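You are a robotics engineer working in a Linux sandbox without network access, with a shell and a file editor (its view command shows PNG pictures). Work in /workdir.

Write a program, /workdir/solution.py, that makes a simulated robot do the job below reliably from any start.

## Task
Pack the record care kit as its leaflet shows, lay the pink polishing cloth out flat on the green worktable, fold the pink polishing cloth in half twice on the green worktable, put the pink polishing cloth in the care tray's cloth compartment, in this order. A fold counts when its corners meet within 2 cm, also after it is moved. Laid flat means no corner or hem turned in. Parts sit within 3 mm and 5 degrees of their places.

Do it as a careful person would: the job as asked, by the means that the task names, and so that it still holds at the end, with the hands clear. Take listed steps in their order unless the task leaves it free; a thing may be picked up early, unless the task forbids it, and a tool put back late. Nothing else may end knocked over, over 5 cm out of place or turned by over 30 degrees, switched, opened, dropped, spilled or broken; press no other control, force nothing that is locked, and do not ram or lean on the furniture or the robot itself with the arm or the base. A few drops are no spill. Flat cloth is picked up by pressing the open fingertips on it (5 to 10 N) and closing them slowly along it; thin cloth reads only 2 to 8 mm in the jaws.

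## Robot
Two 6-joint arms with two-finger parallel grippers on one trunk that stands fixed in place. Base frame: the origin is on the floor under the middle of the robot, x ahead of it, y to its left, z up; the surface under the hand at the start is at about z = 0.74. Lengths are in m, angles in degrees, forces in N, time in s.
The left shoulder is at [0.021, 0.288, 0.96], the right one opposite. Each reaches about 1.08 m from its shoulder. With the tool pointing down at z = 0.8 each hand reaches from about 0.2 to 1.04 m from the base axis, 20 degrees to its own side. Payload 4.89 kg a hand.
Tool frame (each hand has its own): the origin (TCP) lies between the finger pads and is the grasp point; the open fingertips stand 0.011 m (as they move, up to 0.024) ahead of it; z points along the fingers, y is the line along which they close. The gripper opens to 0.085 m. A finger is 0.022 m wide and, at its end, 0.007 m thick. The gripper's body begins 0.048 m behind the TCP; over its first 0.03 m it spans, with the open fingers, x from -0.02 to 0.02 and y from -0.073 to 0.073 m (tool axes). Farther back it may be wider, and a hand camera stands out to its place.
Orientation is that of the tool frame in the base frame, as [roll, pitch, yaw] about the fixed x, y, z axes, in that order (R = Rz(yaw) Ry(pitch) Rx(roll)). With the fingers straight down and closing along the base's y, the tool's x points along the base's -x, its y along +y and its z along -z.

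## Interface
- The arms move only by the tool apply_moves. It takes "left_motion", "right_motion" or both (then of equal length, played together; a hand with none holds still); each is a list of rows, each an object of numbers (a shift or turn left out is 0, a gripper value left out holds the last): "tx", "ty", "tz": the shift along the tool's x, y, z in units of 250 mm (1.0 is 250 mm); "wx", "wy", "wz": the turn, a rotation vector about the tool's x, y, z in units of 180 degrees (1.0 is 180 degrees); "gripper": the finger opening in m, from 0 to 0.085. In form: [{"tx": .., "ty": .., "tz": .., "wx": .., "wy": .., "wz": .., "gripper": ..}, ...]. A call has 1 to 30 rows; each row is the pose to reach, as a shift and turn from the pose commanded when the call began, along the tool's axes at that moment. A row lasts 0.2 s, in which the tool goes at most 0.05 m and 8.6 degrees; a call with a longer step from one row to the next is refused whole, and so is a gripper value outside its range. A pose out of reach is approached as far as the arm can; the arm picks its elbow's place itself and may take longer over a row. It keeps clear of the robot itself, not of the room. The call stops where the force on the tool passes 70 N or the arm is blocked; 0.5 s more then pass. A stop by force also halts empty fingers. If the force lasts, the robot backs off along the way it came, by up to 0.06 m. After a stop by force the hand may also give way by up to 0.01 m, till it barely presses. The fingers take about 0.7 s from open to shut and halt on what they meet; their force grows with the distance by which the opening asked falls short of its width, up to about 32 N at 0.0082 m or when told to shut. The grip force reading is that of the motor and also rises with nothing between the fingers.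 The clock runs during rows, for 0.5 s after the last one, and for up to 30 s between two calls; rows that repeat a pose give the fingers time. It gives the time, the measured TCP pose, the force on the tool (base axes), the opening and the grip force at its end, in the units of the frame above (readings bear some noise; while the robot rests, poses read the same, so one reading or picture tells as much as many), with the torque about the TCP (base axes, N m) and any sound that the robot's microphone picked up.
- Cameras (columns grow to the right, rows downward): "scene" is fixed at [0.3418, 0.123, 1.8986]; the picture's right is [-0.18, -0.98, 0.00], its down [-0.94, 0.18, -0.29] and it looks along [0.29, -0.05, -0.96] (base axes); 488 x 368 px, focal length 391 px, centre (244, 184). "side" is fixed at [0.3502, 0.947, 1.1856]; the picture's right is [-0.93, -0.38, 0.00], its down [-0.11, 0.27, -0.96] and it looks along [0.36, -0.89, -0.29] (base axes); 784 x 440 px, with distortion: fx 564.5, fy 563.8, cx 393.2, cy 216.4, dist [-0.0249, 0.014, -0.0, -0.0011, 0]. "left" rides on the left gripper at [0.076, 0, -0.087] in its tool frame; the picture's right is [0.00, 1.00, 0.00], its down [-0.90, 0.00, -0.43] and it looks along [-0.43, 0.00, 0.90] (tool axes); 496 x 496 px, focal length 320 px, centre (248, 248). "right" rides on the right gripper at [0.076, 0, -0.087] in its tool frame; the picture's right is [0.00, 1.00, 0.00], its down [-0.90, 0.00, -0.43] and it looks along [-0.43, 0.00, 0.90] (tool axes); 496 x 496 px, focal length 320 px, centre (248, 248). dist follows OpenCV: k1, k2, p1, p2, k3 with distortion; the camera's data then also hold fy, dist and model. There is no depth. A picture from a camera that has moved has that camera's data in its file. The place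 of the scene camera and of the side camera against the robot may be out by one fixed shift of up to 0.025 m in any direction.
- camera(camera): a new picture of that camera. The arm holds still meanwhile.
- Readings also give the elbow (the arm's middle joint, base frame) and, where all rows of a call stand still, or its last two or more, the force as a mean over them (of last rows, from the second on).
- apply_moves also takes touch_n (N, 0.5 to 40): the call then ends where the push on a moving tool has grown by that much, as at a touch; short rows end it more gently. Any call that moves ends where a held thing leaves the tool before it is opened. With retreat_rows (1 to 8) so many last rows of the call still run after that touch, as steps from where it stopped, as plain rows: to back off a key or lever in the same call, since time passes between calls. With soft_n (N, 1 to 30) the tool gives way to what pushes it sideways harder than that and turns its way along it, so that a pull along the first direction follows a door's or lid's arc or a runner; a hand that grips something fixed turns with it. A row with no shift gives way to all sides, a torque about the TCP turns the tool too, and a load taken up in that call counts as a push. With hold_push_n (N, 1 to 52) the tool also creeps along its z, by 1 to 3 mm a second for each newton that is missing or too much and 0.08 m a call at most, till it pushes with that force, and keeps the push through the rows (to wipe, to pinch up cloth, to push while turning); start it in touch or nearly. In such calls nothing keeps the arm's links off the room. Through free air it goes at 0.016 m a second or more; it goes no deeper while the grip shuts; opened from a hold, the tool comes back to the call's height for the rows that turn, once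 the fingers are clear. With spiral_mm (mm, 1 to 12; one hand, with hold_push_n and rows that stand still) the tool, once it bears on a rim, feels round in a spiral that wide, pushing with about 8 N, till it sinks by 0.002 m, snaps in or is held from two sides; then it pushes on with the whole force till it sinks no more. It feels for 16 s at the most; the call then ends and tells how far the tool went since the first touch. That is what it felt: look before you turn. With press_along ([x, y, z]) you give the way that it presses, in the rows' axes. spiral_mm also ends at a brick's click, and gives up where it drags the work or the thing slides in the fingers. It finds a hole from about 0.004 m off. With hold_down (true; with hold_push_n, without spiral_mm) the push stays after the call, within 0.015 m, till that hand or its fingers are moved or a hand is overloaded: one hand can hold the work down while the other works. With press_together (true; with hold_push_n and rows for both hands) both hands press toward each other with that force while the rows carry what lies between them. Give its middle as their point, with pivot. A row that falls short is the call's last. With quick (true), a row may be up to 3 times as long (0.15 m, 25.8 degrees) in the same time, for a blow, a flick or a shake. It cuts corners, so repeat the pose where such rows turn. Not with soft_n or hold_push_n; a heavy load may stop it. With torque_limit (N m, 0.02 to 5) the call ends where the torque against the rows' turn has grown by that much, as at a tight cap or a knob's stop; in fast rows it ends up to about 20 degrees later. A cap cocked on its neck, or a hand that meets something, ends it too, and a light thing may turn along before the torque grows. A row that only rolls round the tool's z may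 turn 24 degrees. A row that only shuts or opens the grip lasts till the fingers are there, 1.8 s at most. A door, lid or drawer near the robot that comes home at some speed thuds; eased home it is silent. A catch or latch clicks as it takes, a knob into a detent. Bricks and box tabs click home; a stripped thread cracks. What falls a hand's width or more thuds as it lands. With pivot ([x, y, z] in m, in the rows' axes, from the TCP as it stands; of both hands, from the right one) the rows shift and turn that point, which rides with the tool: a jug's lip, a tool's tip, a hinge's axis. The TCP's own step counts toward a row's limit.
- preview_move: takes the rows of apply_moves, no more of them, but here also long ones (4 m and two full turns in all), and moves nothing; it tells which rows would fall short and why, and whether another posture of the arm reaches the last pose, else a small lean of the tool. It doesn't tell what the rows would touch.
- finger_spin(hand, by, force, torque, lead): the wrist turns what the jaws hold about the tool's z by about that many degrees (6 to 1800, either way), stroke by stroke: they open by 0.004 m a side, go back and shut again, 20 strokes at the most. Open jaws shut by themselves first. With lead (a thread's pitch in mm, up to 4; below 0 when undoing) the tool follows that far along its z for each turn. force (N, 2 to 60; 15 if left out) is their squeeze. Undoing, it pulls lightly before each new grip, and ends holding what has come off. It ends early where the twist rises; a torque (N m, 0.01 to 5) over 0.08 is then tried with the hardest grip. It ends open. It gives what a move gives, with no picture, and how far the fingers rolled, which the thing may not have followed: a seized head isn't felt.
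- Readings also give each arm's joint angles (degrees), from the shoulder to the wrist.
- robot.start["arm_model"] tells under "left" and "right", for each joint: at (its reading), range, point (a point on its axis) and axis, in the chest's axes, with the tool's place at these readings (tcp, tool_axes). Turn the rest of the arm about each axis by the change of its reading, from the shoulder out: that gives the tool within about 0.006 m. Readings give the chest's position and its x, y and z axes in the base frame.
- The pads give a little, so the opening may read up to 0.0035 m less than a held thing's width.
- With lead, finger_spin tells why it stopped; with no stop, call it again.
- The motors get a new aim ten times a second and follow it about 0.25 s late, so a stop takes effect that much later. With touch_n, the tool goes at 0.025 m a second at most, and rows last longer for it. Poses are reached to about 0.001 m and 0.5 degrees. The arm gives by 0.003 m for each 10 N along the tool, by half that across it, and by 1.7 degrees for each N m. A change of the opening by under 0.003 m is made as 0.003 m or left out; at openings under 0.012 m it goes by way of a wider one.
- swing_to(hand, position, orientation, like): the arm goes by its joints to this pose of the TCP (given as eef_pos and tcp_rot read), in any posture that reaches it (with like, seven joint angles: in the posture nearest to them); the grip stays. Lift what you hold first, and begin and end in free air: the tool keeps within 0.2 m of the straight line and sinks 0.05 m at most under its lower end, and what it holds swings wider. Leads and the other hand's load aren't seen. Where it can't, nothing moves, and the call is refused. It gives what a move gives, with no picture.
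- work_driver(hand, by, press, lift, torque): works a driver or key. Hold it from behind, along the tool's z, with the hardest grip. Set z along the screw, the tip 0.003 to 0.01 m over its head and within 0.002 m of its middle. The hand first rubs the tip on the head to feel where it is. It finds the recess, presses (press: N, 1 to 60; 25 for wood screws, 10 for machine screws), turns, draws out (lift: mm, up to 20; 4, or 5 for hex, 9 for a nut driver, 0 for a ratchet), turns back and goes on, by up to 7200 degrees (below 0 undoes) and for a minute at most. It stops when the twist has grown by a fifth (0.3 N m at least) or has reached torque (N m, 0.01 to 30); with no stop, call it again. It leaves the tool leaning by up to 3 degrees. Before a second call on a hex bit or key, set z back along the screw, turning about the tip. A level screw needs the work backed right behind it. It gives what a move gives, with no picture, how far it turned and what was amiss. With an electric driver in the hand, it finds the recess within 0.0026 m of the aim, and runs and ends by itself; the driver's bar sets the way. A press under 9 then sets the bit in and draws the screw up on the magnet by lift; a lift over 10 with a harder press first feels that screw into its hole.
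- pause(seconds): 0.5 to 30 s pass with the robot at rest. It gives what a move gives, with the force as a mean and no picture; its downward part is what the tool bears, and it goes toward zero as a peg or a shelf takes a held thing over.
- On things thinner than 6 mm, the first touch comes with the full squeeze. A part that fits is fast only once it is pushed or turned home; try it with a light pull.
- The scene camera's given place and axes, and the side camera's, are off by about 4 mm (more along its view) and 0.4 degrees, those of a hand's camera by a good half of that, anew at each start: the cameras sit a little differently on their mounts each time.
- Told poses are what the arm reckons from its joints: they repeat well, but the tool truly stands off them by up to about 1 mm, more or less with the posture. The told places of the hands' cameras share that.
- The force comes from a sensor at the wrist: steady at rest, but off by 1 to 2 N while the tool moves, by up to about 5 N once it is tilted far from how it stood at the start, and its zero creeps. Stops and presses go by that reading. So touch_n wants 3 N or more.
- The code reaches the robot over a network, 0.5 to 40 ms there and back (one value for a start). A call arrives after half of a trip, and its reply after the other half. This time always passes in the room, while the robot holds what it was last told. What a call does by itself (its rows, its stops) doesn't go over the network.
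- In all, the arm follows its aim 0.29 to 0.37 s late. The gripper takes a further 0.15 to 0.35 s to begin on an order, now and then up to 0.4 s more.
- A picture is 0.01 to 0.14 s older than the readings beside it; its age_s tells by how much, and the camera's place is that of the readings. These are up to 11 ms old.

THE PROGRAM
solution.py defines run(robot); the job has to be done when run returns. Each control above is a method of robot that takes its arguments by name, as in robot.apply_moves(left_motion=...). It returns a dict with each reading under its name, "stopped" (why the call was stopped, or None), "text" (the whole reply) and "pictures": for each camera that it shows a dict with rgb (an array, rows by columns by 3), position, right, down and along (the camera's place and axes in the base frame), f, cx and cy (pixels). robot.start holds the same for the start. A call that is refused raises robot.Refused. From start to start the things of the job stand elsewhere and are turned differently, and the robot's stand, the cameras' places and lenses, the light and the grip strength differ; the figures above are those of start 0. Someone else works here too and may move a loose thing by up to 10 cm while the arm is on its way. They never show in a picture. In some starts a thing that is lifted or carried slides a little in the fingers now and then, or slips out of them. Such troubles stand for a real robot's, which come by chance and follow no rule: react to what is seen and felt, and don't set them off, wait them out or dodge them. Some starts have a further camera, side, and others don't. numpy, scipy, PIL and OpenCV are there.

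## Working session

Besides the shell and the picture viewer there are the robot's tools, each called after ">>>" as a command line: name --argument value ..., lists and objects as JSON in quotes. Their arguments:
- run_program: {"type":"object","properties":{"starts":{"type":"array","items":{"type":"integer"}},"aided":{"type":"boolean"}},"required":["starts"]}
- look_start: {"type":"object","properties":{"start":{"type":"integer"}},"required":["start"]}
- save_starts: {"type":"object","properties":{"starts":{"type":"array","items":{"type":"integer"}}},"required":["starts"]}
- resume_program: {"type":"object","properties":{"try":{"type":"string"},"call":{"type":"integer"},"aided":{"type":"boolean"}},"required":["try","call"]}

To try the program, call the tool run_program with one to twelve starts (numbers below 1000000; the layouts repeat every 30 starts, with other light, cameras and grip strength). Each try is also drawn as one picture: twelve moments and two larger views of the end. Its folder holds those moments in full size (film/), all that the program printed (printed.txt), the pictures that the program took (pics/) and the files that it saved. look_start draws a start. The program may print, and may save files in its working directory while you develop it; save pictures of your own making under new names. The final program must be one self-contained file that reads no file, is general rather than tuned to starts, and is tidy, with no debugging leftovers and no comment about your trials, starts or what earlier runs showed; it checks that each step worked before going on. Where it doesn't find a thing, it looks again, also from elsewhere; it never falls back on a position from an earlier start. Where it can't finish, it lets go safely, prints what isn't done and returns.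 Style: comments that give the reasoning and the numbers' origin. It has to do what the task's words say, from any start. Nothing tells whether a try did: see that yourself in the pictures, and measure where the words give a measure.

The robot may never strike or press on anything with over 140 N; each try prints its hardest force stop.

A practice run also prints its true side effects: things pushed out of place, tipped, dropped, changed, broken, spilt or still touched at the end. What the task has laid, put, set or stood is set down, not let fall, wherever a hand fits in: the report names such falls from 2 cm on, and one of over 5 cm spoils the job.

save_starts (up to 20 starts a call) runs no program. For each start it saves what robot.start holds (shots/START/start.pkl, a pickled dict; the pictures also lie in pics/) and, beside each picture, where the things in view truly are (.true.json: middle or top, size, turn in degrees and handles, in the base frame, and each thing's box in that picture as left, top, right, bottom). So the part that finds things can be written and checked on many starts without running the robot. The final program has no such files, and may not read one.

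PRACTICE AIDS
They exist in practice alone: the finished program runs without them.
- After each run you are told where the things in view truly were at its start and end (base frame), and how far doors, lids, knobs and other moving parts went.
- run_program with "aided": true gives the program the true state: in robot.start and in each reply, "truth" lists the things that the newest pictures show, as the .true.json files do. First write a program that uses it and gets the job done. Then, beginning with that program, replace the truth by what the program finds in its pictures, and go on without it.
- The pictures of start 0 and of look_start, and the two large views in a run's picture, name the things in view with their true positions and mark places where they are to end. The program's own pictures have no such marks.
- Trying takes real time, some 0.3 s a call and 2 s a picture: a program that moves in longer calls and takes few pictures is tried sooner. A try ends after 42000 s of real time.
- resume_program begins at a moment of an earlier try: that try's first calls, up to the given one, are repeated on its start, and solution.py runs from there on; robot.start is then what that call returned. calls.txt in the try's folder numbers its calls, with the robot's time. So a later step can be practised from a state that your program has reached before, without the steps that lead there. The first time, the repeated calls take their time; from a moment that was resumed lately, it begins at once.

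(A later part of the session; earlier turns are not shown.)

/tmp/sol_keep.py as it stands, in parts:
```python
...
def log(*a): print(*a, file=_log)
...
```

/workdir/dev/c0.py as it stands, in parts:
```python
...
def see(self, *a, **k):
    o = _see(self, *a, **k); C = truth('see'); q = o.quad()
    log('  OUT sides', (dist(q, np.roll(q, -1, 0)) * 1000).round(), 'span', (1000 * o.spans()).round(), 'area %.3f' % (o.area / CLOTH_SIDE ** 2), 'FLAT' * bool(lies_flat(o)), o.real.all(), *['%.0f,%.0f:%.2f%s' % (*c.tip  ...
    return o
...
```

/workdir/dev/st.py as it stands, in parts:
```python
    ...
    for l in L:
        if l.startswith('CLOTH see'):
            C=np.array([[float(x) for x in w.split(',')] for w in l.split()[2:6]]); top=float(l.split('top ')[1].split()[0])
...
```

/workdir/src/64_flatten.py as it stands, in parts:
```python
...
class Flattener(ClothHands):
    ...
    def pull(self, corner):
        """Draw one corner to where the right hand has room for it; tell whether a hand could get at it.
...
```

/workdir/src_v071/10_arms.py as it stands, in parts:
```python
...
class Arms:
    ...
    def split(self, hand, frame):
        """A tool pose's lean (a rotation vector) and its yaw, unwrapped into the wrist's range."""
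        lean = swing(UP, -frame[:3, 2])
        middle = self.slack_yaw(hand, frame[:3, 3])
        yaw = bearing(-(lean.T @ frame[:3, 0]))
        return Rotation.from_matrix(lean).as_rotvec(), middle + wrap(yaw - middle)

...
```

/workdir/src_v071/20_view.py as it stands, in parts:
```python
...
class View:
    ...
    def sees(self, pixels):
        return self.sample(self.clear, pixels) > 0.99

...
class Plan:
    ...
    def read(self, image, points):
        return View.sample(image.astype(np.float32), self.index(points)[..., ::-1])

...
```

View /tmp/m.png

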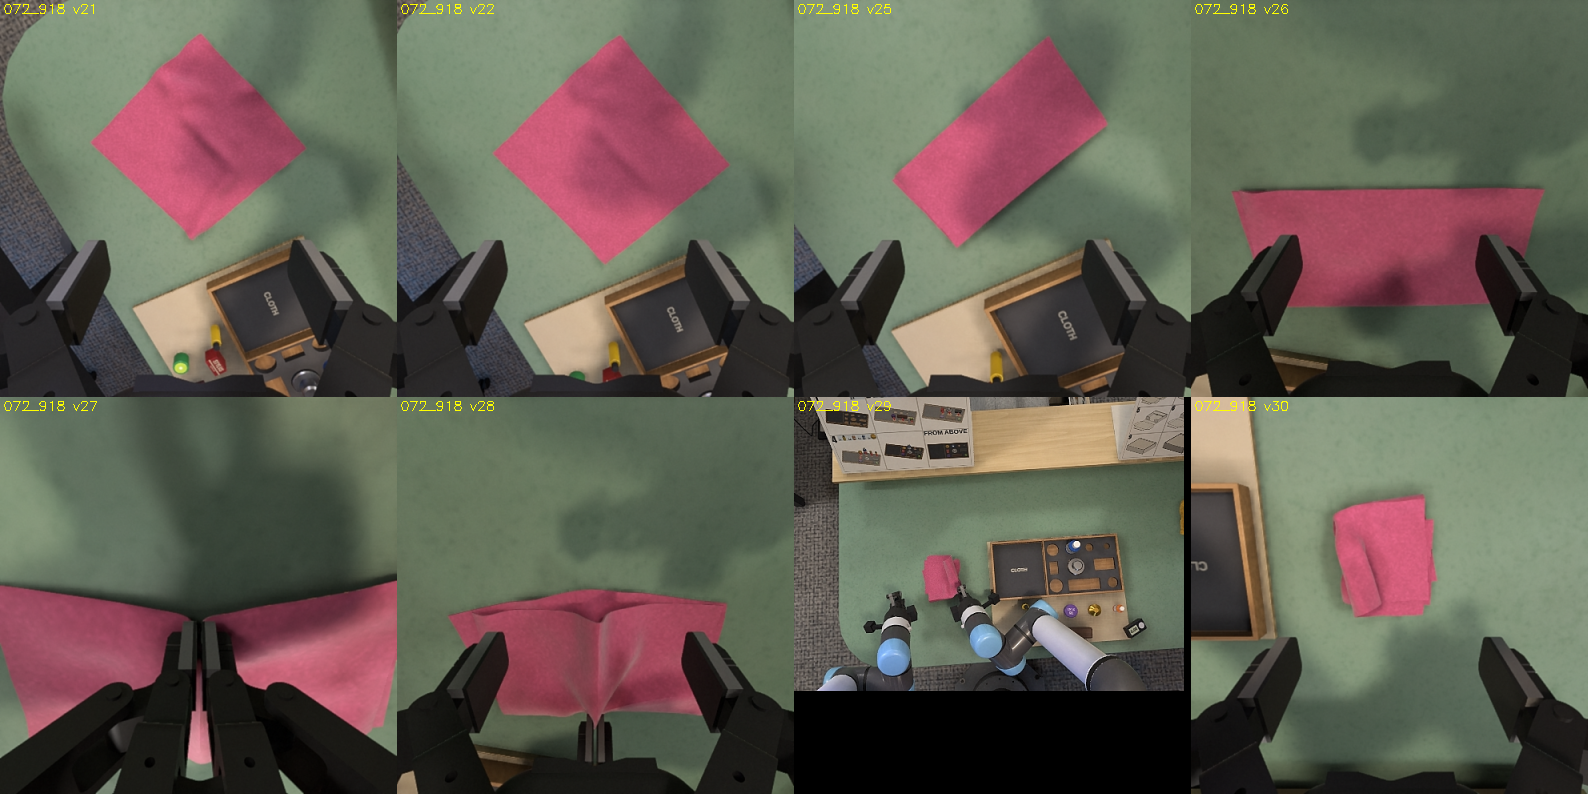

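```bash
cd /workdir; for s in 916 917; do echo == $s; awk '/> lay_flat/{f=1} f' runs/072_start$s/log.txt | grep -E '^CLOTH see|PINCH|GRIP|^> (smooth|draw)|OUT' | cut -c1-150 | sed 's/  */ /g; s/CLOTH see/C/; s/OUT sides/O/; s/span \[[^]]*\] //; s/ True / /; s/ lean0//g'; grep -B1 '^CLOTH see' runs/072_start$s/log.txt | grep -o 'v0[0-9]*' | tr '\n' ' '; done
```

```text
== 916
C 852,467,1 892,393,1 991,353,2 855,368,1 open 0.28 top 61 d 84 107 137 99 x 180 45
 O [179. 42. 209. 104.] area 0.277 995,355:0.44*2 849,487:0.28- 897,489:0.18- 934,415:0.12- 951,371:0.02-
 PINCH l 851,345 g60 -> 3.2;
> draw left,35.9,False
C 639,283,1 705,286,1 686,35,1 508,106,2 open 0.59 top 39 d 66 252 192 220 x 252 267
 O [111. 236. 206. 252.] area 0.583 705,287:0.68*1 686,35:0.68*2 489,97:0.60- 598,307:0.44-
 PINCH l 695,279 g60 -> 2.0; r 679,46 g61 lean8 -> 2.9;
 GRIP l:1/6 r:2/21 233 [1. 0.]
C 551,333,2 778,313,1 792,64,12 568,95,1 open 0.96 top 16 d 228 250 226 239 x 361 303
 O [240. 256. 229. 255.] area 0.950 551,334:0.74*0 789,316:0.66*1 795,62:0.63*2 571,74:0.16- 544,108:0.10-
> smooth [1. 0.]
C 580,332,2 831,314,1 822,59,6 589,95,1 open 0.99 top 11 d 252 255 236 237 x 365 326
 O [251. 253. 237. 256.] area 0.988 579,332:0.76*0 822,58:0.74*2 830,316:0.46*1 592,74:0.18- 567,107:0.17-
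> smooth [1. 0.],0.045
C 624,328,2 875,310,1 865,55,6 632,91,1 open 0.99 top 11 d 252 255 236 237 x 364 327
 O [251. 255. 237. 256.] area 0.986 623,329:0.78*0 866,54:0.75*2 874,312:0.46*1 635,71:0.18- 611,104:0.16-
> smooth [0. 1.],0.045
C 624,370,2 877,350,1 862,95,7 632,131,1 open 0.99 top 11 d 254 256 233 239 x 364 329
 O [251. 256. 231. 254.] area 0.974 629,368:0.73*0 865,94:0.64*2 879,350:0.58*1 615,143:0.21- 640,111:0.19-
 PINCH l 637,358 g60 -> 2.9;
> draw left,45,True
C 520,104,19 574,248,1 769,341,6 638,202,7 open 0.52 top 37 d 155 216 191 154 x 344 79
 O [ 93. 344. 12. 302.] area 0.511 770,342:0.75*2 516,103:0.63*0 778,252:0.16- 595,291:0.10- 576,251:0.05*1
 PINCH l 604,280 g61 -> 3.2; r 527,111 g60 -> 3.6;
 GRIP l:1/16 r:0/24 212 [-1. -0.]
C 468,88,16 484,291,1 579,337,1 682,158,1 open 0.75 top 25 d 204 106 207 226 x 273 239
 O [251. 155. 222. 228.] area 0.752 468,85:0.70*0 589,377:0.27- 681,138:0.17- 451,304:0.15- 697,172:0.14-
 PINCH l 674,147 g60 -> 2.9; r 477,95 g60 -> 2.0;
 GRIP l:3/13 r:0/19 218 [1. 0.]
C 783,103,15 550,106,13 539,351,5 765,318,1 open 0.96 top 17 d 233 245 228 216 x 348 302
 O [252. 249. 243. 222.] area 0.945 538,352:0.78*2 791,321:0.68- 788,96:0.60*0 547,98:0.37*1 726,344:0.09-
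> smooth [1. 0.]
C 819,98,10 578,107,14 569,350,5 801,324,1 open 0.99 top 14 d 241 243 233 227 x 355 311
 O [255. 249. 248. 230.] area 0.979 569,352:0.76*2 821,94:0.73*0 824,321:0.39- 579,98:0.37*1 798,341:0.20-
> smooth [-1. -0.],0.045
C 776,102,10 537,110,14 525,354,5 761,327,1 open 0.98 top 14 d 239 244 238 226 x 356 312
 O [257. 249. 245. 230.] area 0.981 524,355:0.72*2 777,98:0.56*0 534,100:0.50*1 781,323:0.37- 756,344:0.14-
> smooth [-0. -1.],0.045
C 776,61,11 538,70,14 527,314,5 762,291,1 open 0.98 top 14 d 238 244 236 231 x 355 315
 O [255. 251. 244. 235.] area 0.988 526,315:0.72*2 777,57:0.52*0 535,59:0.49*1 782,286:0.38- 757,307:0.19-
v020 v022 v025 v026 v027 v029 v032 v035 v038 v039 v040 v041 == 917
C 565,453,1 573,364,1 639,249,1 477,326,1 open 0.33 top 63 d 89 133 179 155 x 217 103
 O [196. 167. 125. 113.] area 0.318 640,248:0.74*2 565,453:0.40*0 460,315:0.40- 613,439:0.27- 477,344:0.15-
 PINCH l 473,316 g60 -> 2.5;
> draw left,94.45,False
C 485,302,4 509,259,1 606,203,1 453,64,1 open 0.36 top 36 d 49 112 207 240 x 156 203
 O [164. 242. 112. 124.] area 0.337 607,203:0.71*2 448,57:0.58*3 531,301:0.52- 475,299:0.30*0
 PINCH l 587,184 g46 -> 2.8; r 468,77 g46 -> 2.8;
 GRIP l:2/32 r:3/26 176 [1. 0.]
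C 534,24,1 526,263,1 765,259,5 729,26,1 open 0.83 top 29 d 239 239 236 195 x 330 312
 O [242. 235. 226. 223.] area 0.818 768,260:0.78*2 525,263:0.72*1 534,25:0.46*0 758,39:0.45- 736,30:0.09*3
 PINCH l 534,252 g60 -> 2.8; r 537,38 g60 -> 2.8;
 GRIP l:1/12 r:0/13 213 [-1. -0.]
C 446,32,4 430,266,1 679,275,7 654,36,1 open 0.84 top 27 d 235 249 240 208 x 337 321
 O [228. 249. 235. 238.] area 0.848 681,276:0.77*2 431,269:0.69*1 448,34:0.60*0 685,49:0.38- 656,38:0.06*3
> smooth [-1. -0.]
C 440,23,1 400,267,1 655,279,7 635,39,1 open 0.88 top 27 d 247 255 241 196 x 334 327
 O [228. 256. 245. 227.] area 0.876 402,268:0.79*1 657,279:0.71*2 665,52:0.49- 440,24:0.48*0 637,41:0.12*3
 PINCH l 649,269 g60 -> 0.0; r 657,63 g60 lean2 -> 2.5;
 PINCH l 639,257 g46 -> 2.5;
 GRIP l:2/8 r:3/4 192 [1. 0.]
C 535,30,3 514,269,1 760,247,1 748,63,1 open 0.84 top 28 d 240 247 184 216 x 313 312
 O [247. 225. 242. 215.] area 0.856 515,269:0.83*1 762,247:0.74*2 751,32:0.37- 533,31:0.08*0
> smooth [1. 0.]
C 568,28,1 539,264,1 792,247,1 782,63,1 open 0.86 top 28 d 238 254 184 217 x 313 315
 O [253. 221. 246. 214.] area 0.863 540,264:0.76*1 794,247:0.71*2 784,32:0.39- 537,42:0.15- 566,31:0.05*0
 PINCH l 548,254 g60 -> 2.5;
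> draw left,45,True
C 582,144,1 484,53,1 521,142,1 711,279,1 open 0.47 top 43 d 134 96 234 187 x 61 320
 O [ 92. 277. 62. 271.] area 0.459 712,279:0.58*3 485,49:0.44*1
 PINCH l 704,269 g60 -> 2.0; r 494,59 g60 -> 2.5;
 GRIP l:3/2 r:1/1 233 [-1. -0.]
C 495,128,1 446,26,1 492,111,1 452,269,1 open 0.32 top 53 d 113 97 163 147 x 17 243
 O [111. 244. 147. 153.] area 0.301 439,30:0.58*1 446,272:0.52*3 575,85:0.10- 552,234:0.08- 447,243:0.07-
 PINCH l 465,251 g46 -> 4.5;
> draw left,45,True
C 567,171,3 678,173,3 612,159,1 478,41,1 open 0.39 top 38 d 111 67 179 158 x 47 240
 O [ 91. 206. 74. 249.] area 0.383 475,34:0.39*3 535,220:0.34- 705,185:0.15- 497,27:0.13- 702,160:0.06-
v019 v021 v024 v027 v028 v031 v032 v034 v037 v039 
```

```bash
cd /workdir/dev; SPAN=0.36 python tv.py 4 072_start916:20,22,25,27 072_start917:19,21,24,28
```

```text
(no output)
```

View /tmp/m.png

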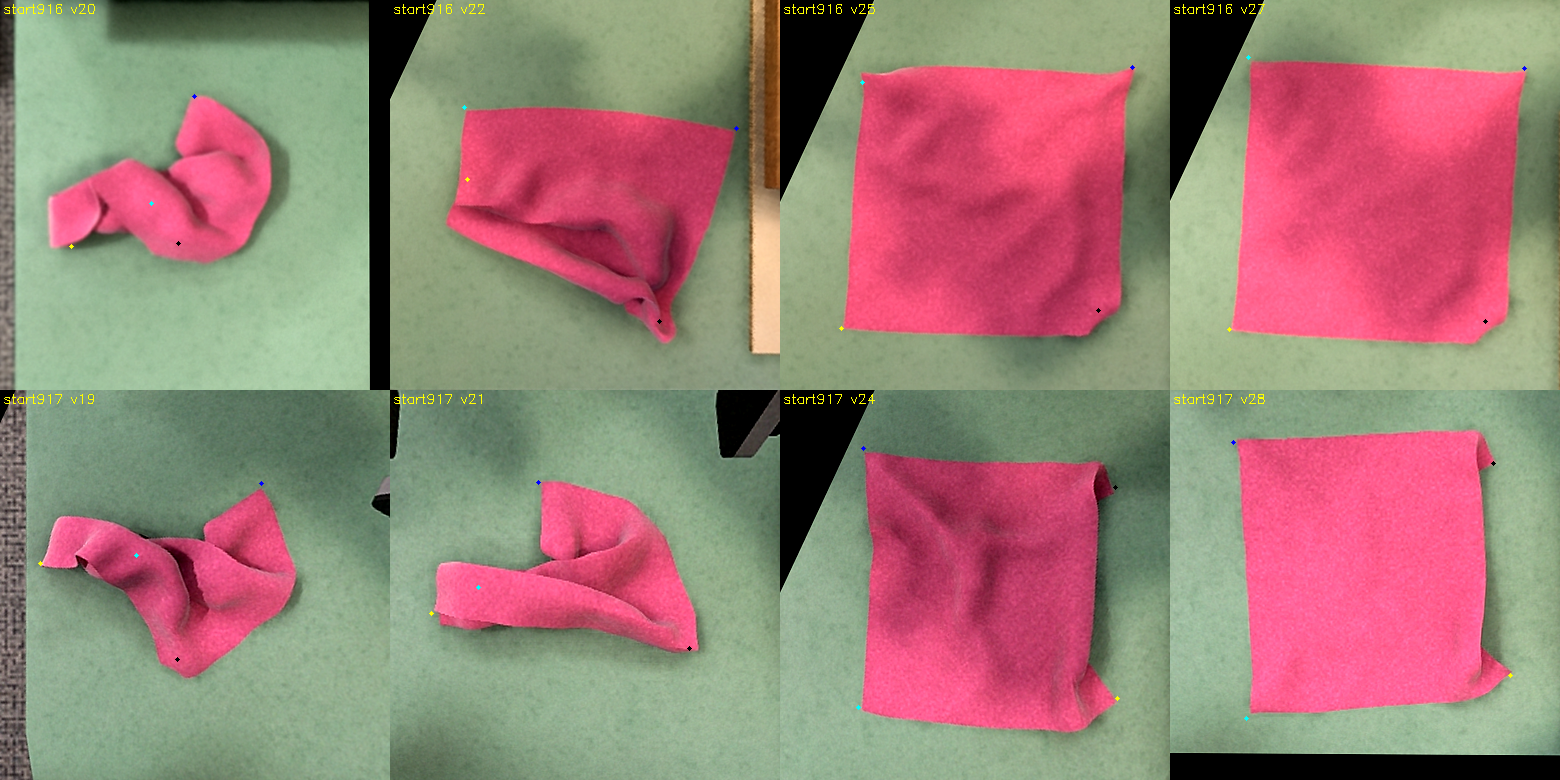

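```bash
cd /workdir; cat > dev/st2.py <<'E'
import glob,re,sys,numpy as np
out=[]
for r in sorted(glob.glob('/workdir/runs/0[4-9]*')):
    try: L=open(r+'/log.txt').read().split('\n')
    except: continue
    n=r.split('/')[-1]
    if int(n[:3])<int(sys.argv[1]) or 'start' not in n: continue
    s=int(re.findall(r'start(\d+)',n)[0]); seq='';sees=[];pull=None;grip=None;pin=None
    for l in L:
        if l.startswith('CLOTH see'): sees.append((np.array([[float(x) for x in w.split(',')] for w in l.split()[2:6]]),float(l.split('open ')[1].split()[0])))
        if l.startswith('> pull') and not seq: pull=[float(x) for x in re.findall(r'-?\d+\.?\d*',l)]
        if l.startswith('  PINCH') and not seq: pin=l.split('->')[-1]
        if l.startswith('> spread'): seq+='S'
        if l.startswith('> smooth'): seq+='m'
        if l.startswith('> draw'): seq+='p'
        if l.startswith('  GRIP') and not grip: grip=' '.join(l.split()[1:3])
        if l.startswith('> fold_once'): seq+='F'; break
    if not pull or len(sees)<2: continue
    d=np.linalg.norm(sees[0][0][:,:2]-1000*np.array(pull[:2]),axis=1)
    out.append((s%30,n[:3],'ang %3.0f ch %.2f corner %d d %2.0f z %2.0f gap%s open %.2f grip %-14s %s'%(pull[4],pull[5],d.argmin(),d.min(),sees[0][0][d.argmin(),2],pin,sees[1][1],grip,seq)))
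seen={}
for o in sorted(out,key=lambda o:(o[0],-int(o[1]))):
    seen[o[0]]=seen.get(o[0],0)+1
    if seen[o[0]]<=(1 if o[2].endswith((' pSmF',' pSF')) else 3): print('%2d'%o[0],*o[1:])
E
python dev/st2.py 55
```

```text
 0 071 ang 107 ch 0.40 corner 3 d 14 z 32 gap 4.0; open 0.46 grip l:0/25 r:3/35  pSSmSmSmSmF
 1 070 ang  95 ch 0.41 corner 3 d  2 z  1 gap 2.3; open 0.60 grip l:1/22 r:2/15  pSpSmF
 2 071 ang 180 ch 0.00 corner 3 d 26 z  1 gap 2.8; open 0.79 grip l:1/8 r:2/3    pSmF
 2 059 ang 104 ch 0.45 corner 3 d  2 z  1 gap 2.3; open 0.82 grip l:0/33 r:3/38  pSppSm
 3 070 ang  99 ch 0.73 corner 3 d  4 z  1 gap 1.9; open 0.77 grip l:1/15 r:2/6   pSmF
 4 070 ang  99 ch 0.74 corner 3 d  1 z  1 gap 2.4; open 0.73 grip l:2/22 r:3/2   pSmF
 5 071 ang  97 ch 0.67 corner 3 d  2 z  1 gap 2.0; open 0.81 grip l:1/16 r:2/15  pSF
 5 059 ang  95 ch 0.71 corner 3 d  1 z  1 gap 2.8; open 0.89 grip l:0/23 r:3/17  pSSm
 6 070 ang  99 ch 0.68 corner 3 d  2 z  1 gap 2.8; open 0.72 grip l:2/20 r:3/6   pSmF
 6 070 ang  98 ch 0.69 corner 3 d  4 z  1 gap 2.8; open 0.68 grip l:2/5 r:3/12   pSmmSmF
 6 068 ang  99 ch 0.68 corner 3 d  2 z  1 gap 2.8; open 0.72 grip l:2/10 r:3/9   pSmmSmF
 7 072 ang 102 ch 0.43 corner 3 d  1 z  1 gap 2.3; open 0.82 grip l:1/10 r:2/3   pmSF
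 7 059 ang 104 ch 0.41 corner 3 d  1 z  1 gap 1.9; open 0.81 grip None           pmSpppSp
 7 058 ang 101 ch 0.39 corner 3 d  3 z  1 gap 2.6; open 0.83 grip l:1/15 r:2/3   pmSF
 8 071 ang 101 ch 0.66 corner 3 d  2 z  1 gap 2.3; open 0.83 grip l:1/13 r:2/8   pSmF
 8 059 ang 100 ch 0.73 corner 3 d  6 z  1 gap 3.7; open 0.65 grip l:2/8 r:3/13   pSSmS
 9 072 ang  92 ch 0.52 corner 3 d  3 z  1 gap 3.2; open 0.81 grip l:1/14 r:2/4   pSmF
10 071 ang 116 ch 0.24 corner 1 d 87 z  1 gap 2.9; open 0.31 grip l:3/14 r:2/45  pSSSSpSSmSmSmSmSmF
11 072 ang 100 ch 0.67 corner 3 d  1 z  1 gap 2.4; open 0.61 grip l:2/6 r:3/4    pSmF
12 071 ang  98 ch 0.29 corner 3 d 22 z  1 gap 2.4; open 0.66 grip l:0/23 r:3/7   pSmmF
13 070 ang  97 ch 0.74 corner 3 d  1 z  1 gap 2.7; open 0.96 grip None           pmF
13 070 ang 100 ch 0.75 corner 3 d  2 z  1 gap 2.0; open 0.96 grip None           pmF
13 068 ang  98 ch 0.73 corner 3 d  1 z  1 gap 2.7; open 0.96 grip None           pmF
14 072 ang  92 ch 0.21 corner 3 d 26 z  1 gap 2.0; open 0.80 grip l:2/44 r:1/23  pSpSmF
15 071 ang  89 ch 0.36 corner 3 d 21 z  1 gap 2.4; open 0.80 grip l:1/14 r:2/0   pSmF
16 072 ang 180 ch 0.00 corner 3 d 33 z  1 gap 3.2; open 0.59 grip l:1/6 r:2/21   pSmmmpSSmmm
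16 059 ang 180 ch 0.00 corner 3 d 34 z  1 gap 4.0; open 0.64 grip l:1/14 r:2/3   pmSS
17 072 ang 112 ch 0.40 corner 3 d 20 z  1 gap 2.5; open 0.36 grip l:2/32 r:3/26  pSSmSmpSp
17 071 ang 115 ch 0.36 corner 3 d 19 z  1 gap 2.9; open 0.36 grip l:2/31 r:3/1   pSmSmSmSmF
18 072 ang 102 ch 0.66 corner 3 d  0 z  1 gap 2.4; open 0.96 grip None           pmF
19 071 ang  99 ch 0.36 corner 3 d 17 z  1 gap 2.7; open 0.81 grip l:1/12 r:2/4   pSmF
20 070 ang  99 ch 0.79 corner 3 d  4 z  1 gap 3.2; open 0.62 grip l:1/16 r:2/1   pSmF
21 070 ang  97 ch 0.70 corner 3 d  1 z  1 gap 2.7; open 0.80 grip l:1/17 r:2/8   pSmF
22 071 ang 124 ch 0.44 corner 3 d 16 z  1 gap 3.2; open 0.71 grip l:3/25 r:2/14  pSppSmSmF
23 072 ang  97 ch 0.66 corner 3 d  1 z  1 gap 2.4; open 0.80 grip l:1/6 r:2/21   pSmF
24 072 ang 115 ch 0.24 corner 3 d 16 z  1 gap 2.5; open 0.79 grip l:1/14 r:2/5   pSmF
25 071 ang  97 ch 0.68 corner 3 d  4 z  1 gap 2.7; open 0.79 grip l:1/15 r:2/2   pSmF
26 072 ang  89 ch 0.53 corner 3 d 15 z  1 gap 2.3; open 0.80 grip l:1/14 r:2/5   pSmF
27 072 ang  98 ch 0.59 corner 3 d  1 z  2 gap 2.7; open 0.80 grip l:1/13 r:2/7   pSmmF
28 071 ang  98 ch 0.65 corner 3 d  1 z  1 gap 1.5; open 0.70 grip l:0/4 r:3/6    pSmF
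29 072 ang  98 ch 0.59 corner 3 d  1 z  1 gap 2.3; open 0.81 grip l:1/13 r:2/2   pSmmF
```

```bash
cd /workdir; ls; wc -l src/*; cat src/62_hands.py
```

```text
__pycache__
dev
log.txt
pics
runs
shots
solution.py
src
src_v034
src_v035
src_v037
src_v040
src_v046
src_v049
src_v054
src_v055
src_v056
src_v057
src_v058
src_v059
src_v060
src_v070
src_v071
start0
t1.py
t2.py
    94 src/00_head.py
   152 src/10_arms.py
    68 src/18_colour.py
   157 src/20_view.py
    36 src/25_kit.py
   124 src/30_shape.py
    30 src/32_parts.py
    32 src/40_fit.py
    94 src/42_tray.py
   185 src/44_search.py
   167 src/50_bench.py
   380 src/55_pack.py
   137 src/60_outline.py
   279 src/62_hands.py
   238 src/64_flatten.py
   169 src/66_fold.py
   104 src/68_stow.py
    34 src/90_run.py
  2480 total
# ------------------------------------------------------------------------------------------------
# Handling cloth
# ------------------------------------------------------------------------------------------------

AHEAD, LEFT = np.eye(2)
SIDES = {"left": LEFT, "right": -LEFT}
ASIDE = {"left": tool([0.42, 0.62, 1.02]), "right": tool([0.45, -0.30, 1.02])}
LIGHT_PRESS = 7.0                   # the middle of what the job's notes give for a pinch
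FIRM_PRESS = 17.0
CLOSING_STEP = 0.012
GIVE = 0.00038                      # per newton: the arm's 0.3 mm, and a little for pads and cloth

# A way to take the cloth: the tool's pose with its fingertips on the ground, and the opening it starts from.
Pinch = collections.namedtuple("Pinch", "frame opening")


def level(vector, z=0.0):
    return np.array([*vector[:2], z])


def tip_of(frame):
    return apply(frame, [0, 0, fingertip(0.0)])


def with_tip(point, yaw=0.0, lean=(0.0, 0.0)):
    """Like tool(), but with the shut fingertips at the point."""
    frame = tool(np.zeros(3), yaw, lean)
    return shifted(frame, point - tip_of(frame))


def pinch_at(point, yaw, opening, lean, ground):
    rotation = tool(np.zeros(3), yaw, lean)[:3, :3]
    rise = abs(rotation[2, :2]) @ [0.011, opening / 2 + 0.007]
    return Pinch(pose(level(point, ground + rise) - rotation[:, 2] * fingertip(opening), rotation), opening)


def closing(gaps):
    """The openings to ask for, to pass through these gaps; one under 12 mm would go by way of a wider one."""
    return list(gaps[1:] * (gaps[1:] > 0.012))


def trailing(length, drag, low=0.006):
    """Marks for laying down a cloth that hangs that far, and dragging it on by that much.

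    A cloth dragged over the ground sags so that it spans about 1 - height^2 of its length. On that
    parabola it stays taut: its lower edge trails instead of being tucked under, and it doesn't arch.
    """
    return [(low + (length - low) * height, (length + drag - 0.012) * (1 - height ** 2))
            for height in np.linspace(1, 0, 11)] + [(low, length + drag)]


class ClothHands:
    """Looks at the cloth, takes it, lays it and lets it go."""

    def __init__(self, bench):
        self.bench, self.arms = bench, bench.arms
        self.plan = Plan((0.15, -0.30), (1.15, 0.80), 0.005)
        self.bare = None            # the cells of the plan where nothing but the cloth lies on the table
        self.far_x = None           # where the shelf begins
        self.spot = None            # the middle of the place where the cloth is laid out
        self.place = None           # where it was last seen or laid

    def rise(self):
        # An arm that is folded up close to the trunk only comes free forward.
        for ahead in (0.0, 0.06):
            low = {hand: at_height(shifted(frame, level(ahead * AHEAD)), SAFE_Z)
                   for hand, frame in self.arms.aim.items() if frame[2, 3] < SAFE_Z - 0.005}
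            if low:
                self.arms.move(**low)

    def aside(self, hand):
        """Out of the other hand's way and view. If that one bars the way, it goes first."""
        for mover in (hand, OTHER[hand], hand):
            if dist(self.arms.aim[hand][:3, 3], ASIDE[hand][:3, 3]) > 0.05:
                self.arms.travel(**{mover: ASIDE[mover]})

    def view_of(self, point, height, stances=(("right", 0), ("right", -115), ("left", 0), ("left", 90))):
        """A view from above by the first hand and yaw that reach; the right camera is the calibrated one."""
        for hand, yaw in stances:
            frame = overlook(point, height, yaw)
            if self.arms.stretch(hand, frame) < FULL_STRETCH:
                break
        self.rise()
        self.aside(OTHER[hand])
        self.arms.travel(grip={hand: WIDE_OPEN}, **{hand: frame})
        return self.bench.look(hand)

    def survey(self):
        """Map the bare table left of the tray, and choose a spot with room that both hands reach."""
        bare = np.zeros(self.plan.shape, bool)
        for point in ((0.55, 0.10), (0.70, 0.25), (0.66, 0.46)):
            view = self.view_of(point, 0.46, [("left", 90)])
            image, seen = self.plan.straighten(view, np.maximum(view.odds("table"), pink_in(view)), TABLE_Z)
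            bare |= seen & (image > 0.5)
            cloth = Outline.find(view)
            self.place = cloth.middle if cloth else self.place
        self.bare = ndimage.binary_opening(ndimage.binary_fill_holes(ndimage.binary_closing(bare, iterations=2)),
                                           iterations=3)
        if not self.bare.any():
            raise GiveUp("no bare table was found for the cloth")
        # The shelf overhangs the table's far edge by 50 mm.
        self.far_x = self.plan.points[self.bare][:, 0].max() - 0.06
        free = self.bare & (self.plan.points[..., 0] < self.far_x - 0.03)
        for part, frame in self.bench.places().items():
            # A hand's camera sticks out by 0.1 m, low enough to meet a bottle.
            free &= dist(self.plan.points, part.middle(frame)[:2]) > part.radius + 0.07 * (part.height > 0.05)
        room = ndimage.distance_transform_cdt(np.pad(free, 1))[1:-1, 1:-1] * self.plan.cell
        # 50 mm all round the flat cloth is enough. Of such places the one toward the right arm is taken.
        merit = 10 * np.minimum(room, CLOTH_SIDE / 2 + 0.05) - dist(self.plan.points, [0.58, 0.0])
        self.spot = self.plan.place(np.unravel_index(merit.argmax(), merit.shape))

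    def see(self, heights=(0.40, 0.44, 0.48), z=TABLE_Z + 0.002):
        """The cloth's whole outline. If it isn't where it was, the table is searched."""
        aims = [self.spot + shift for shift in ([0, 0], [0.15, 0.2], [-0.1, 0.2], [0, -0.3], [0, -0.6])]
        for aim in aims if self.place is None else [self.place] + aims:
            for height in heights:
                aim = np.array([np.clip(aim[0], 0.42, min(self.far_x - 0.12, 0.86)), aim[1]])
                cloth = Outline.find(self.view_of(aim, height), z)
                if cloth is None:
                    break
                aim = self.place = cloth.middle
                if cloth.real.all():
                    break
            if cloth is not None:
                return cloth
        raise GiveUp("the cloth was not found")

    def ground_at(self, point):
        """The height of what lies under the cloth there."""
        if outside(TRAY_SIZE, apply(inverse(self.bench.tray), level(point))) < 0:
            return POCKET_FLOOR
        return TABLE_Z if self.plan.read(self.bare, point) > 0.5 else BOARD_Z

    def is_clear(self, hand, frame, opening):
        """Whether the arm reaches this pose, and the hand there is clear of all but the table and the cloth."""
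        points = apply(frame, hand_points(opening)) + 0.005 * UP
        low = points[points[:, 2] < BOARD_Z, :2]
        return (self.arms.stretch(hand, frame) < FULL_STRETCH and dist(frame[:2, 3], self.arms.axis[hand]) > 0.29
                and all(self.plan.read(self.bare, point) > 0.5 for point in low[::5])
                and points[:, 0].max() < self.far_x and self.bench.clearance(points) > 0.003)

    def pinches(self, hand, yaw, ways, roll=(0.0, 0.0), ground=TABLE_Z):
        """A pinch for each (point, opening), leaning along the pads if reach or room ask for it; or None."""
        for lean in (0, 8, -8, 16, -16, 24, -24):
            pinches = [pinch_at(point, yaw, opening, roll + lean * toward(yaw), ground) for point, opening in ways]
            if all(self.is_clear(hand, *pinch) for pinch in pinches):
                return pinches
        return None

    def reaching(self, hand, point, yaw, lean=(0.0, 0.0)):
        """The pose with the fingertips at the point, leaning toward the arm's shoulder as far as its reach needs."""
        for angle in range(0, 42, 2):
            frame = with_tip(point, yaw, lean + angle * unit(self.arms.axis[hand] - point[:2]))
            if self.arms.stretch(hand, frame) < FULL_STRETCH - 0.01:
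                break
        return frame

    def yaws_for(self, hand, point, yaw, goal, turn):
        """Those of the jaws' two like yaws from which the wrist can go on to the goal, turning that much."""
        slack, slack_later = self.arms.slack_yaw(hand, point), self.arms.slack_yaw(hand, goal)
        options = slack + wrap(yaw + np.array([0, 180]) - slack)
        return [option for option in options
                if max(abs(option - slack), abs(option + turn - slack_later)) < WRIST_RANGE - 10]

    def tip(self, hand):
        return tip_of(self.arms.aim[hand])

    def yaw(self, hand):
        return self.arms.split(hand, self.arms.aim[hand])[1]

    def lean(self, hand):
        return -left_of(np.degrees(self.arms.split(hand, self.arms.aim[hand])[0][:2]))

    def holds(self, *hands):
        """Empty jaws shut to 0.4 mm or less; cloth keeps them 0.7 mm apart or more."""
        return all(0.0006 < self.arms.gap(hand) < 0.016 for hand in hands)

    def approach(self, **pinches):
        """Bring the hands over these pinches; a hand that has none makes way."""
        self.rise()
        if len(pinches) == 1:
            self.aside(OTHER[next(iter(pinches))])
        else:
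            # A hand that is over the cloth makes way first, so that the two come in from their own sides.
            self.arms.travel(**{hand: shifted(pinches[hand].frame, level(0.08 * SIDES[hand], 0.16)) for hand in HANDS})
        return self.arms.travel(grip={hand: pinch.opening for hand, pinch in pinches.items()},
                                **{hand: shifted(pinch.frame, 0.10 * UP) for hand, pinch in pinches.items()})

    def set_down(self, **pinches):
        """Lower the open fingertips till they all but touch."""
        def above(hand, height):
            return shifted(pinches[hand].frame, height * UP)

        return (self.arms.move(grip={hand: pinch.opening for hand, pinch in pinches.items()}, settle=2,
                               **{hand: above(hand, 0.03) for hand in pinches})
                and self.arms.play({hand: [above(hand, height) for height in (0.015, 0.006, 0.003, 0.003)]
                                    for hand in pinches}))

    def lift(self, hands, height):
        return self.arms.move(settle=1, **{hand: shifted(self.arms.pose(hand), height * UP) for hand in hands})

    def press(self, hands, force):
        """Bear down steadily, by aiming as much lower as the arm gives. hold_push_n hunts at such forces."""
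        for _ in range(3):
            missing = {hand: force - self.arms.force(hand)[2] for hand in hands}
            if max(map(abs, missing.values())) > 2.0:
                self.arms.play({hand: [shifted(self.arms.aim[hand], -GIVE * missing[hand] * UP)] * 3
                                for hand in hands}, sprung=True)

    def close(self, hands, firmly=False, drift=(0.0, 0.0)):
        """Press with the open fingertips, and close them in steps.

        Pressed firmly, a lower layer is gathered as much as the upper one. With a drift, the hand follows
        the closing that way, so that the finger on that side stays where it is.
        """
        # Cloth that slides from under a finger ends the call, so it is taken up again where it stopped.
        for _ in range(3):
            if firmly:
                self.press(hands, FIRM_PRESS)
            count = max(5, round(max(map(self.arms.gap, hands)) / CLOSING_STEP * (2 if any(drift) else 1)))
            tracks, steps = {}, {}
            for hand in hands:
                gaps = np.linspace(self.arms.gap(hand), 0, count + 1)
                steps[hand] = [None] * 3 + closing(gaps)
                tracks[hand] = [self.arms.aim[hand]] * (3 + count)
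                if firmly or any(drift):
                    # The fingers begin a row later than the arm, and their tips advance as they close.
                    steps[hand] += [None] * 3
                    tracks[hand] = [shifted(self.arms.aim[hand], level((gaps[0] - gap) / 2 * np.array(drift),
                                                                       firmly * 0.6 * (fingertip(gap) - fingertip(gaps[0]))))
                                    for gap in np.pad(np.maximum(gaps, 0.006), (3, 2), "edge")]
            self.arms.play(tracks, steps, **{"sprung": True} if firmly else {"hold_push_n": LIGHT_PRESS})
            if not self.arms.reply["stopped"]:
                break
        # Friction on the table may stall the fingers; they finish as the hand comes off it.
        self.lift(hands, 0.010)

    def take(self, drift=(0.0, 0.0), **choices):
        """Each hand tries its list of pinches till it has cloth; tell whether all then have."""
        if not all(choices.values()) or not self.approach(**{hand: pinches[0] for hand, pinches in choices.items()}):
            return False
        for pinches in zip(*choices.values()):
            empty = {hand: pinch for hand, pinch in zip(choices, pinches) if not self.holds(hand)}
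            if self.set_down(**empty):
                self.close(empty, drift=drift)
            if self.holds(*choices):
                return True
        return False

    def drape(self, hands, way, marks, lean=0.0, ground=TABLE_Z, **pace):
        """Lower what hangs from the hands while they move that way, so that it lies out behind them.

        The marks give the fingertips' height over the ground and the way they have gone by then.
        A hand that is lower than the other stays that much lower.
        """
        tracks, top = {}, max(self.tip(hand)[2] for hand in hands)
        for hand in hands:
            start, yaw = self.tip(hand) + (ground - top) * UP, self.yaw(hand)
            splay = left_of(way) * (self.lean(hand) @ left_of(way))
            tracks[hand] = [self.reaching(hand, start + level(way * run, height), yaw, splay + lean * way)
                            for height, run in marks]
        return self.arms.move(**{"step": 0.035, **pace}, **tracks) and self.holds(*hands)

    def unpinch(self, hands, opening):
        """Open the fingers while they press, which draws the pinched pleat flat again."""
        openings = [None] * 3 + list(np.linspace(0.016, opening, 4))
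        self.arms.play({hand: [backed_off(self.arms.aim[hand], fingertip(gap or 0.0) - fingertip(0.0)) for gap in openings]
                        for hand in hands}, {hand: openings for hand in hands}, hold_push_n=4.0)

    def let_go(self, *hands):
        """Open close over the ground, and draw the fingers out along their length."""
        for _ in range(4):
            heights = {hand: self.tip(hand)[2] - self.ground_at(self.tip(hand)[:2]) for hand in hands if self.holds(hand)}
            high = {hand: shifted(self.arms.aim[hand], (0.015 - height) * UP) for hand, height in heights.items() if height > 0.028}
            if high:
                self.arms.move(step=0.025, **high)
        self.arms.set_grip(**{hand: max(self.arms.gap(hand), 0.022) for hand in hands})
        self.arms.move(step=0.025, **{hand: backed_off(self.arms.aim[hand], 0.05) for hand in hands})
```

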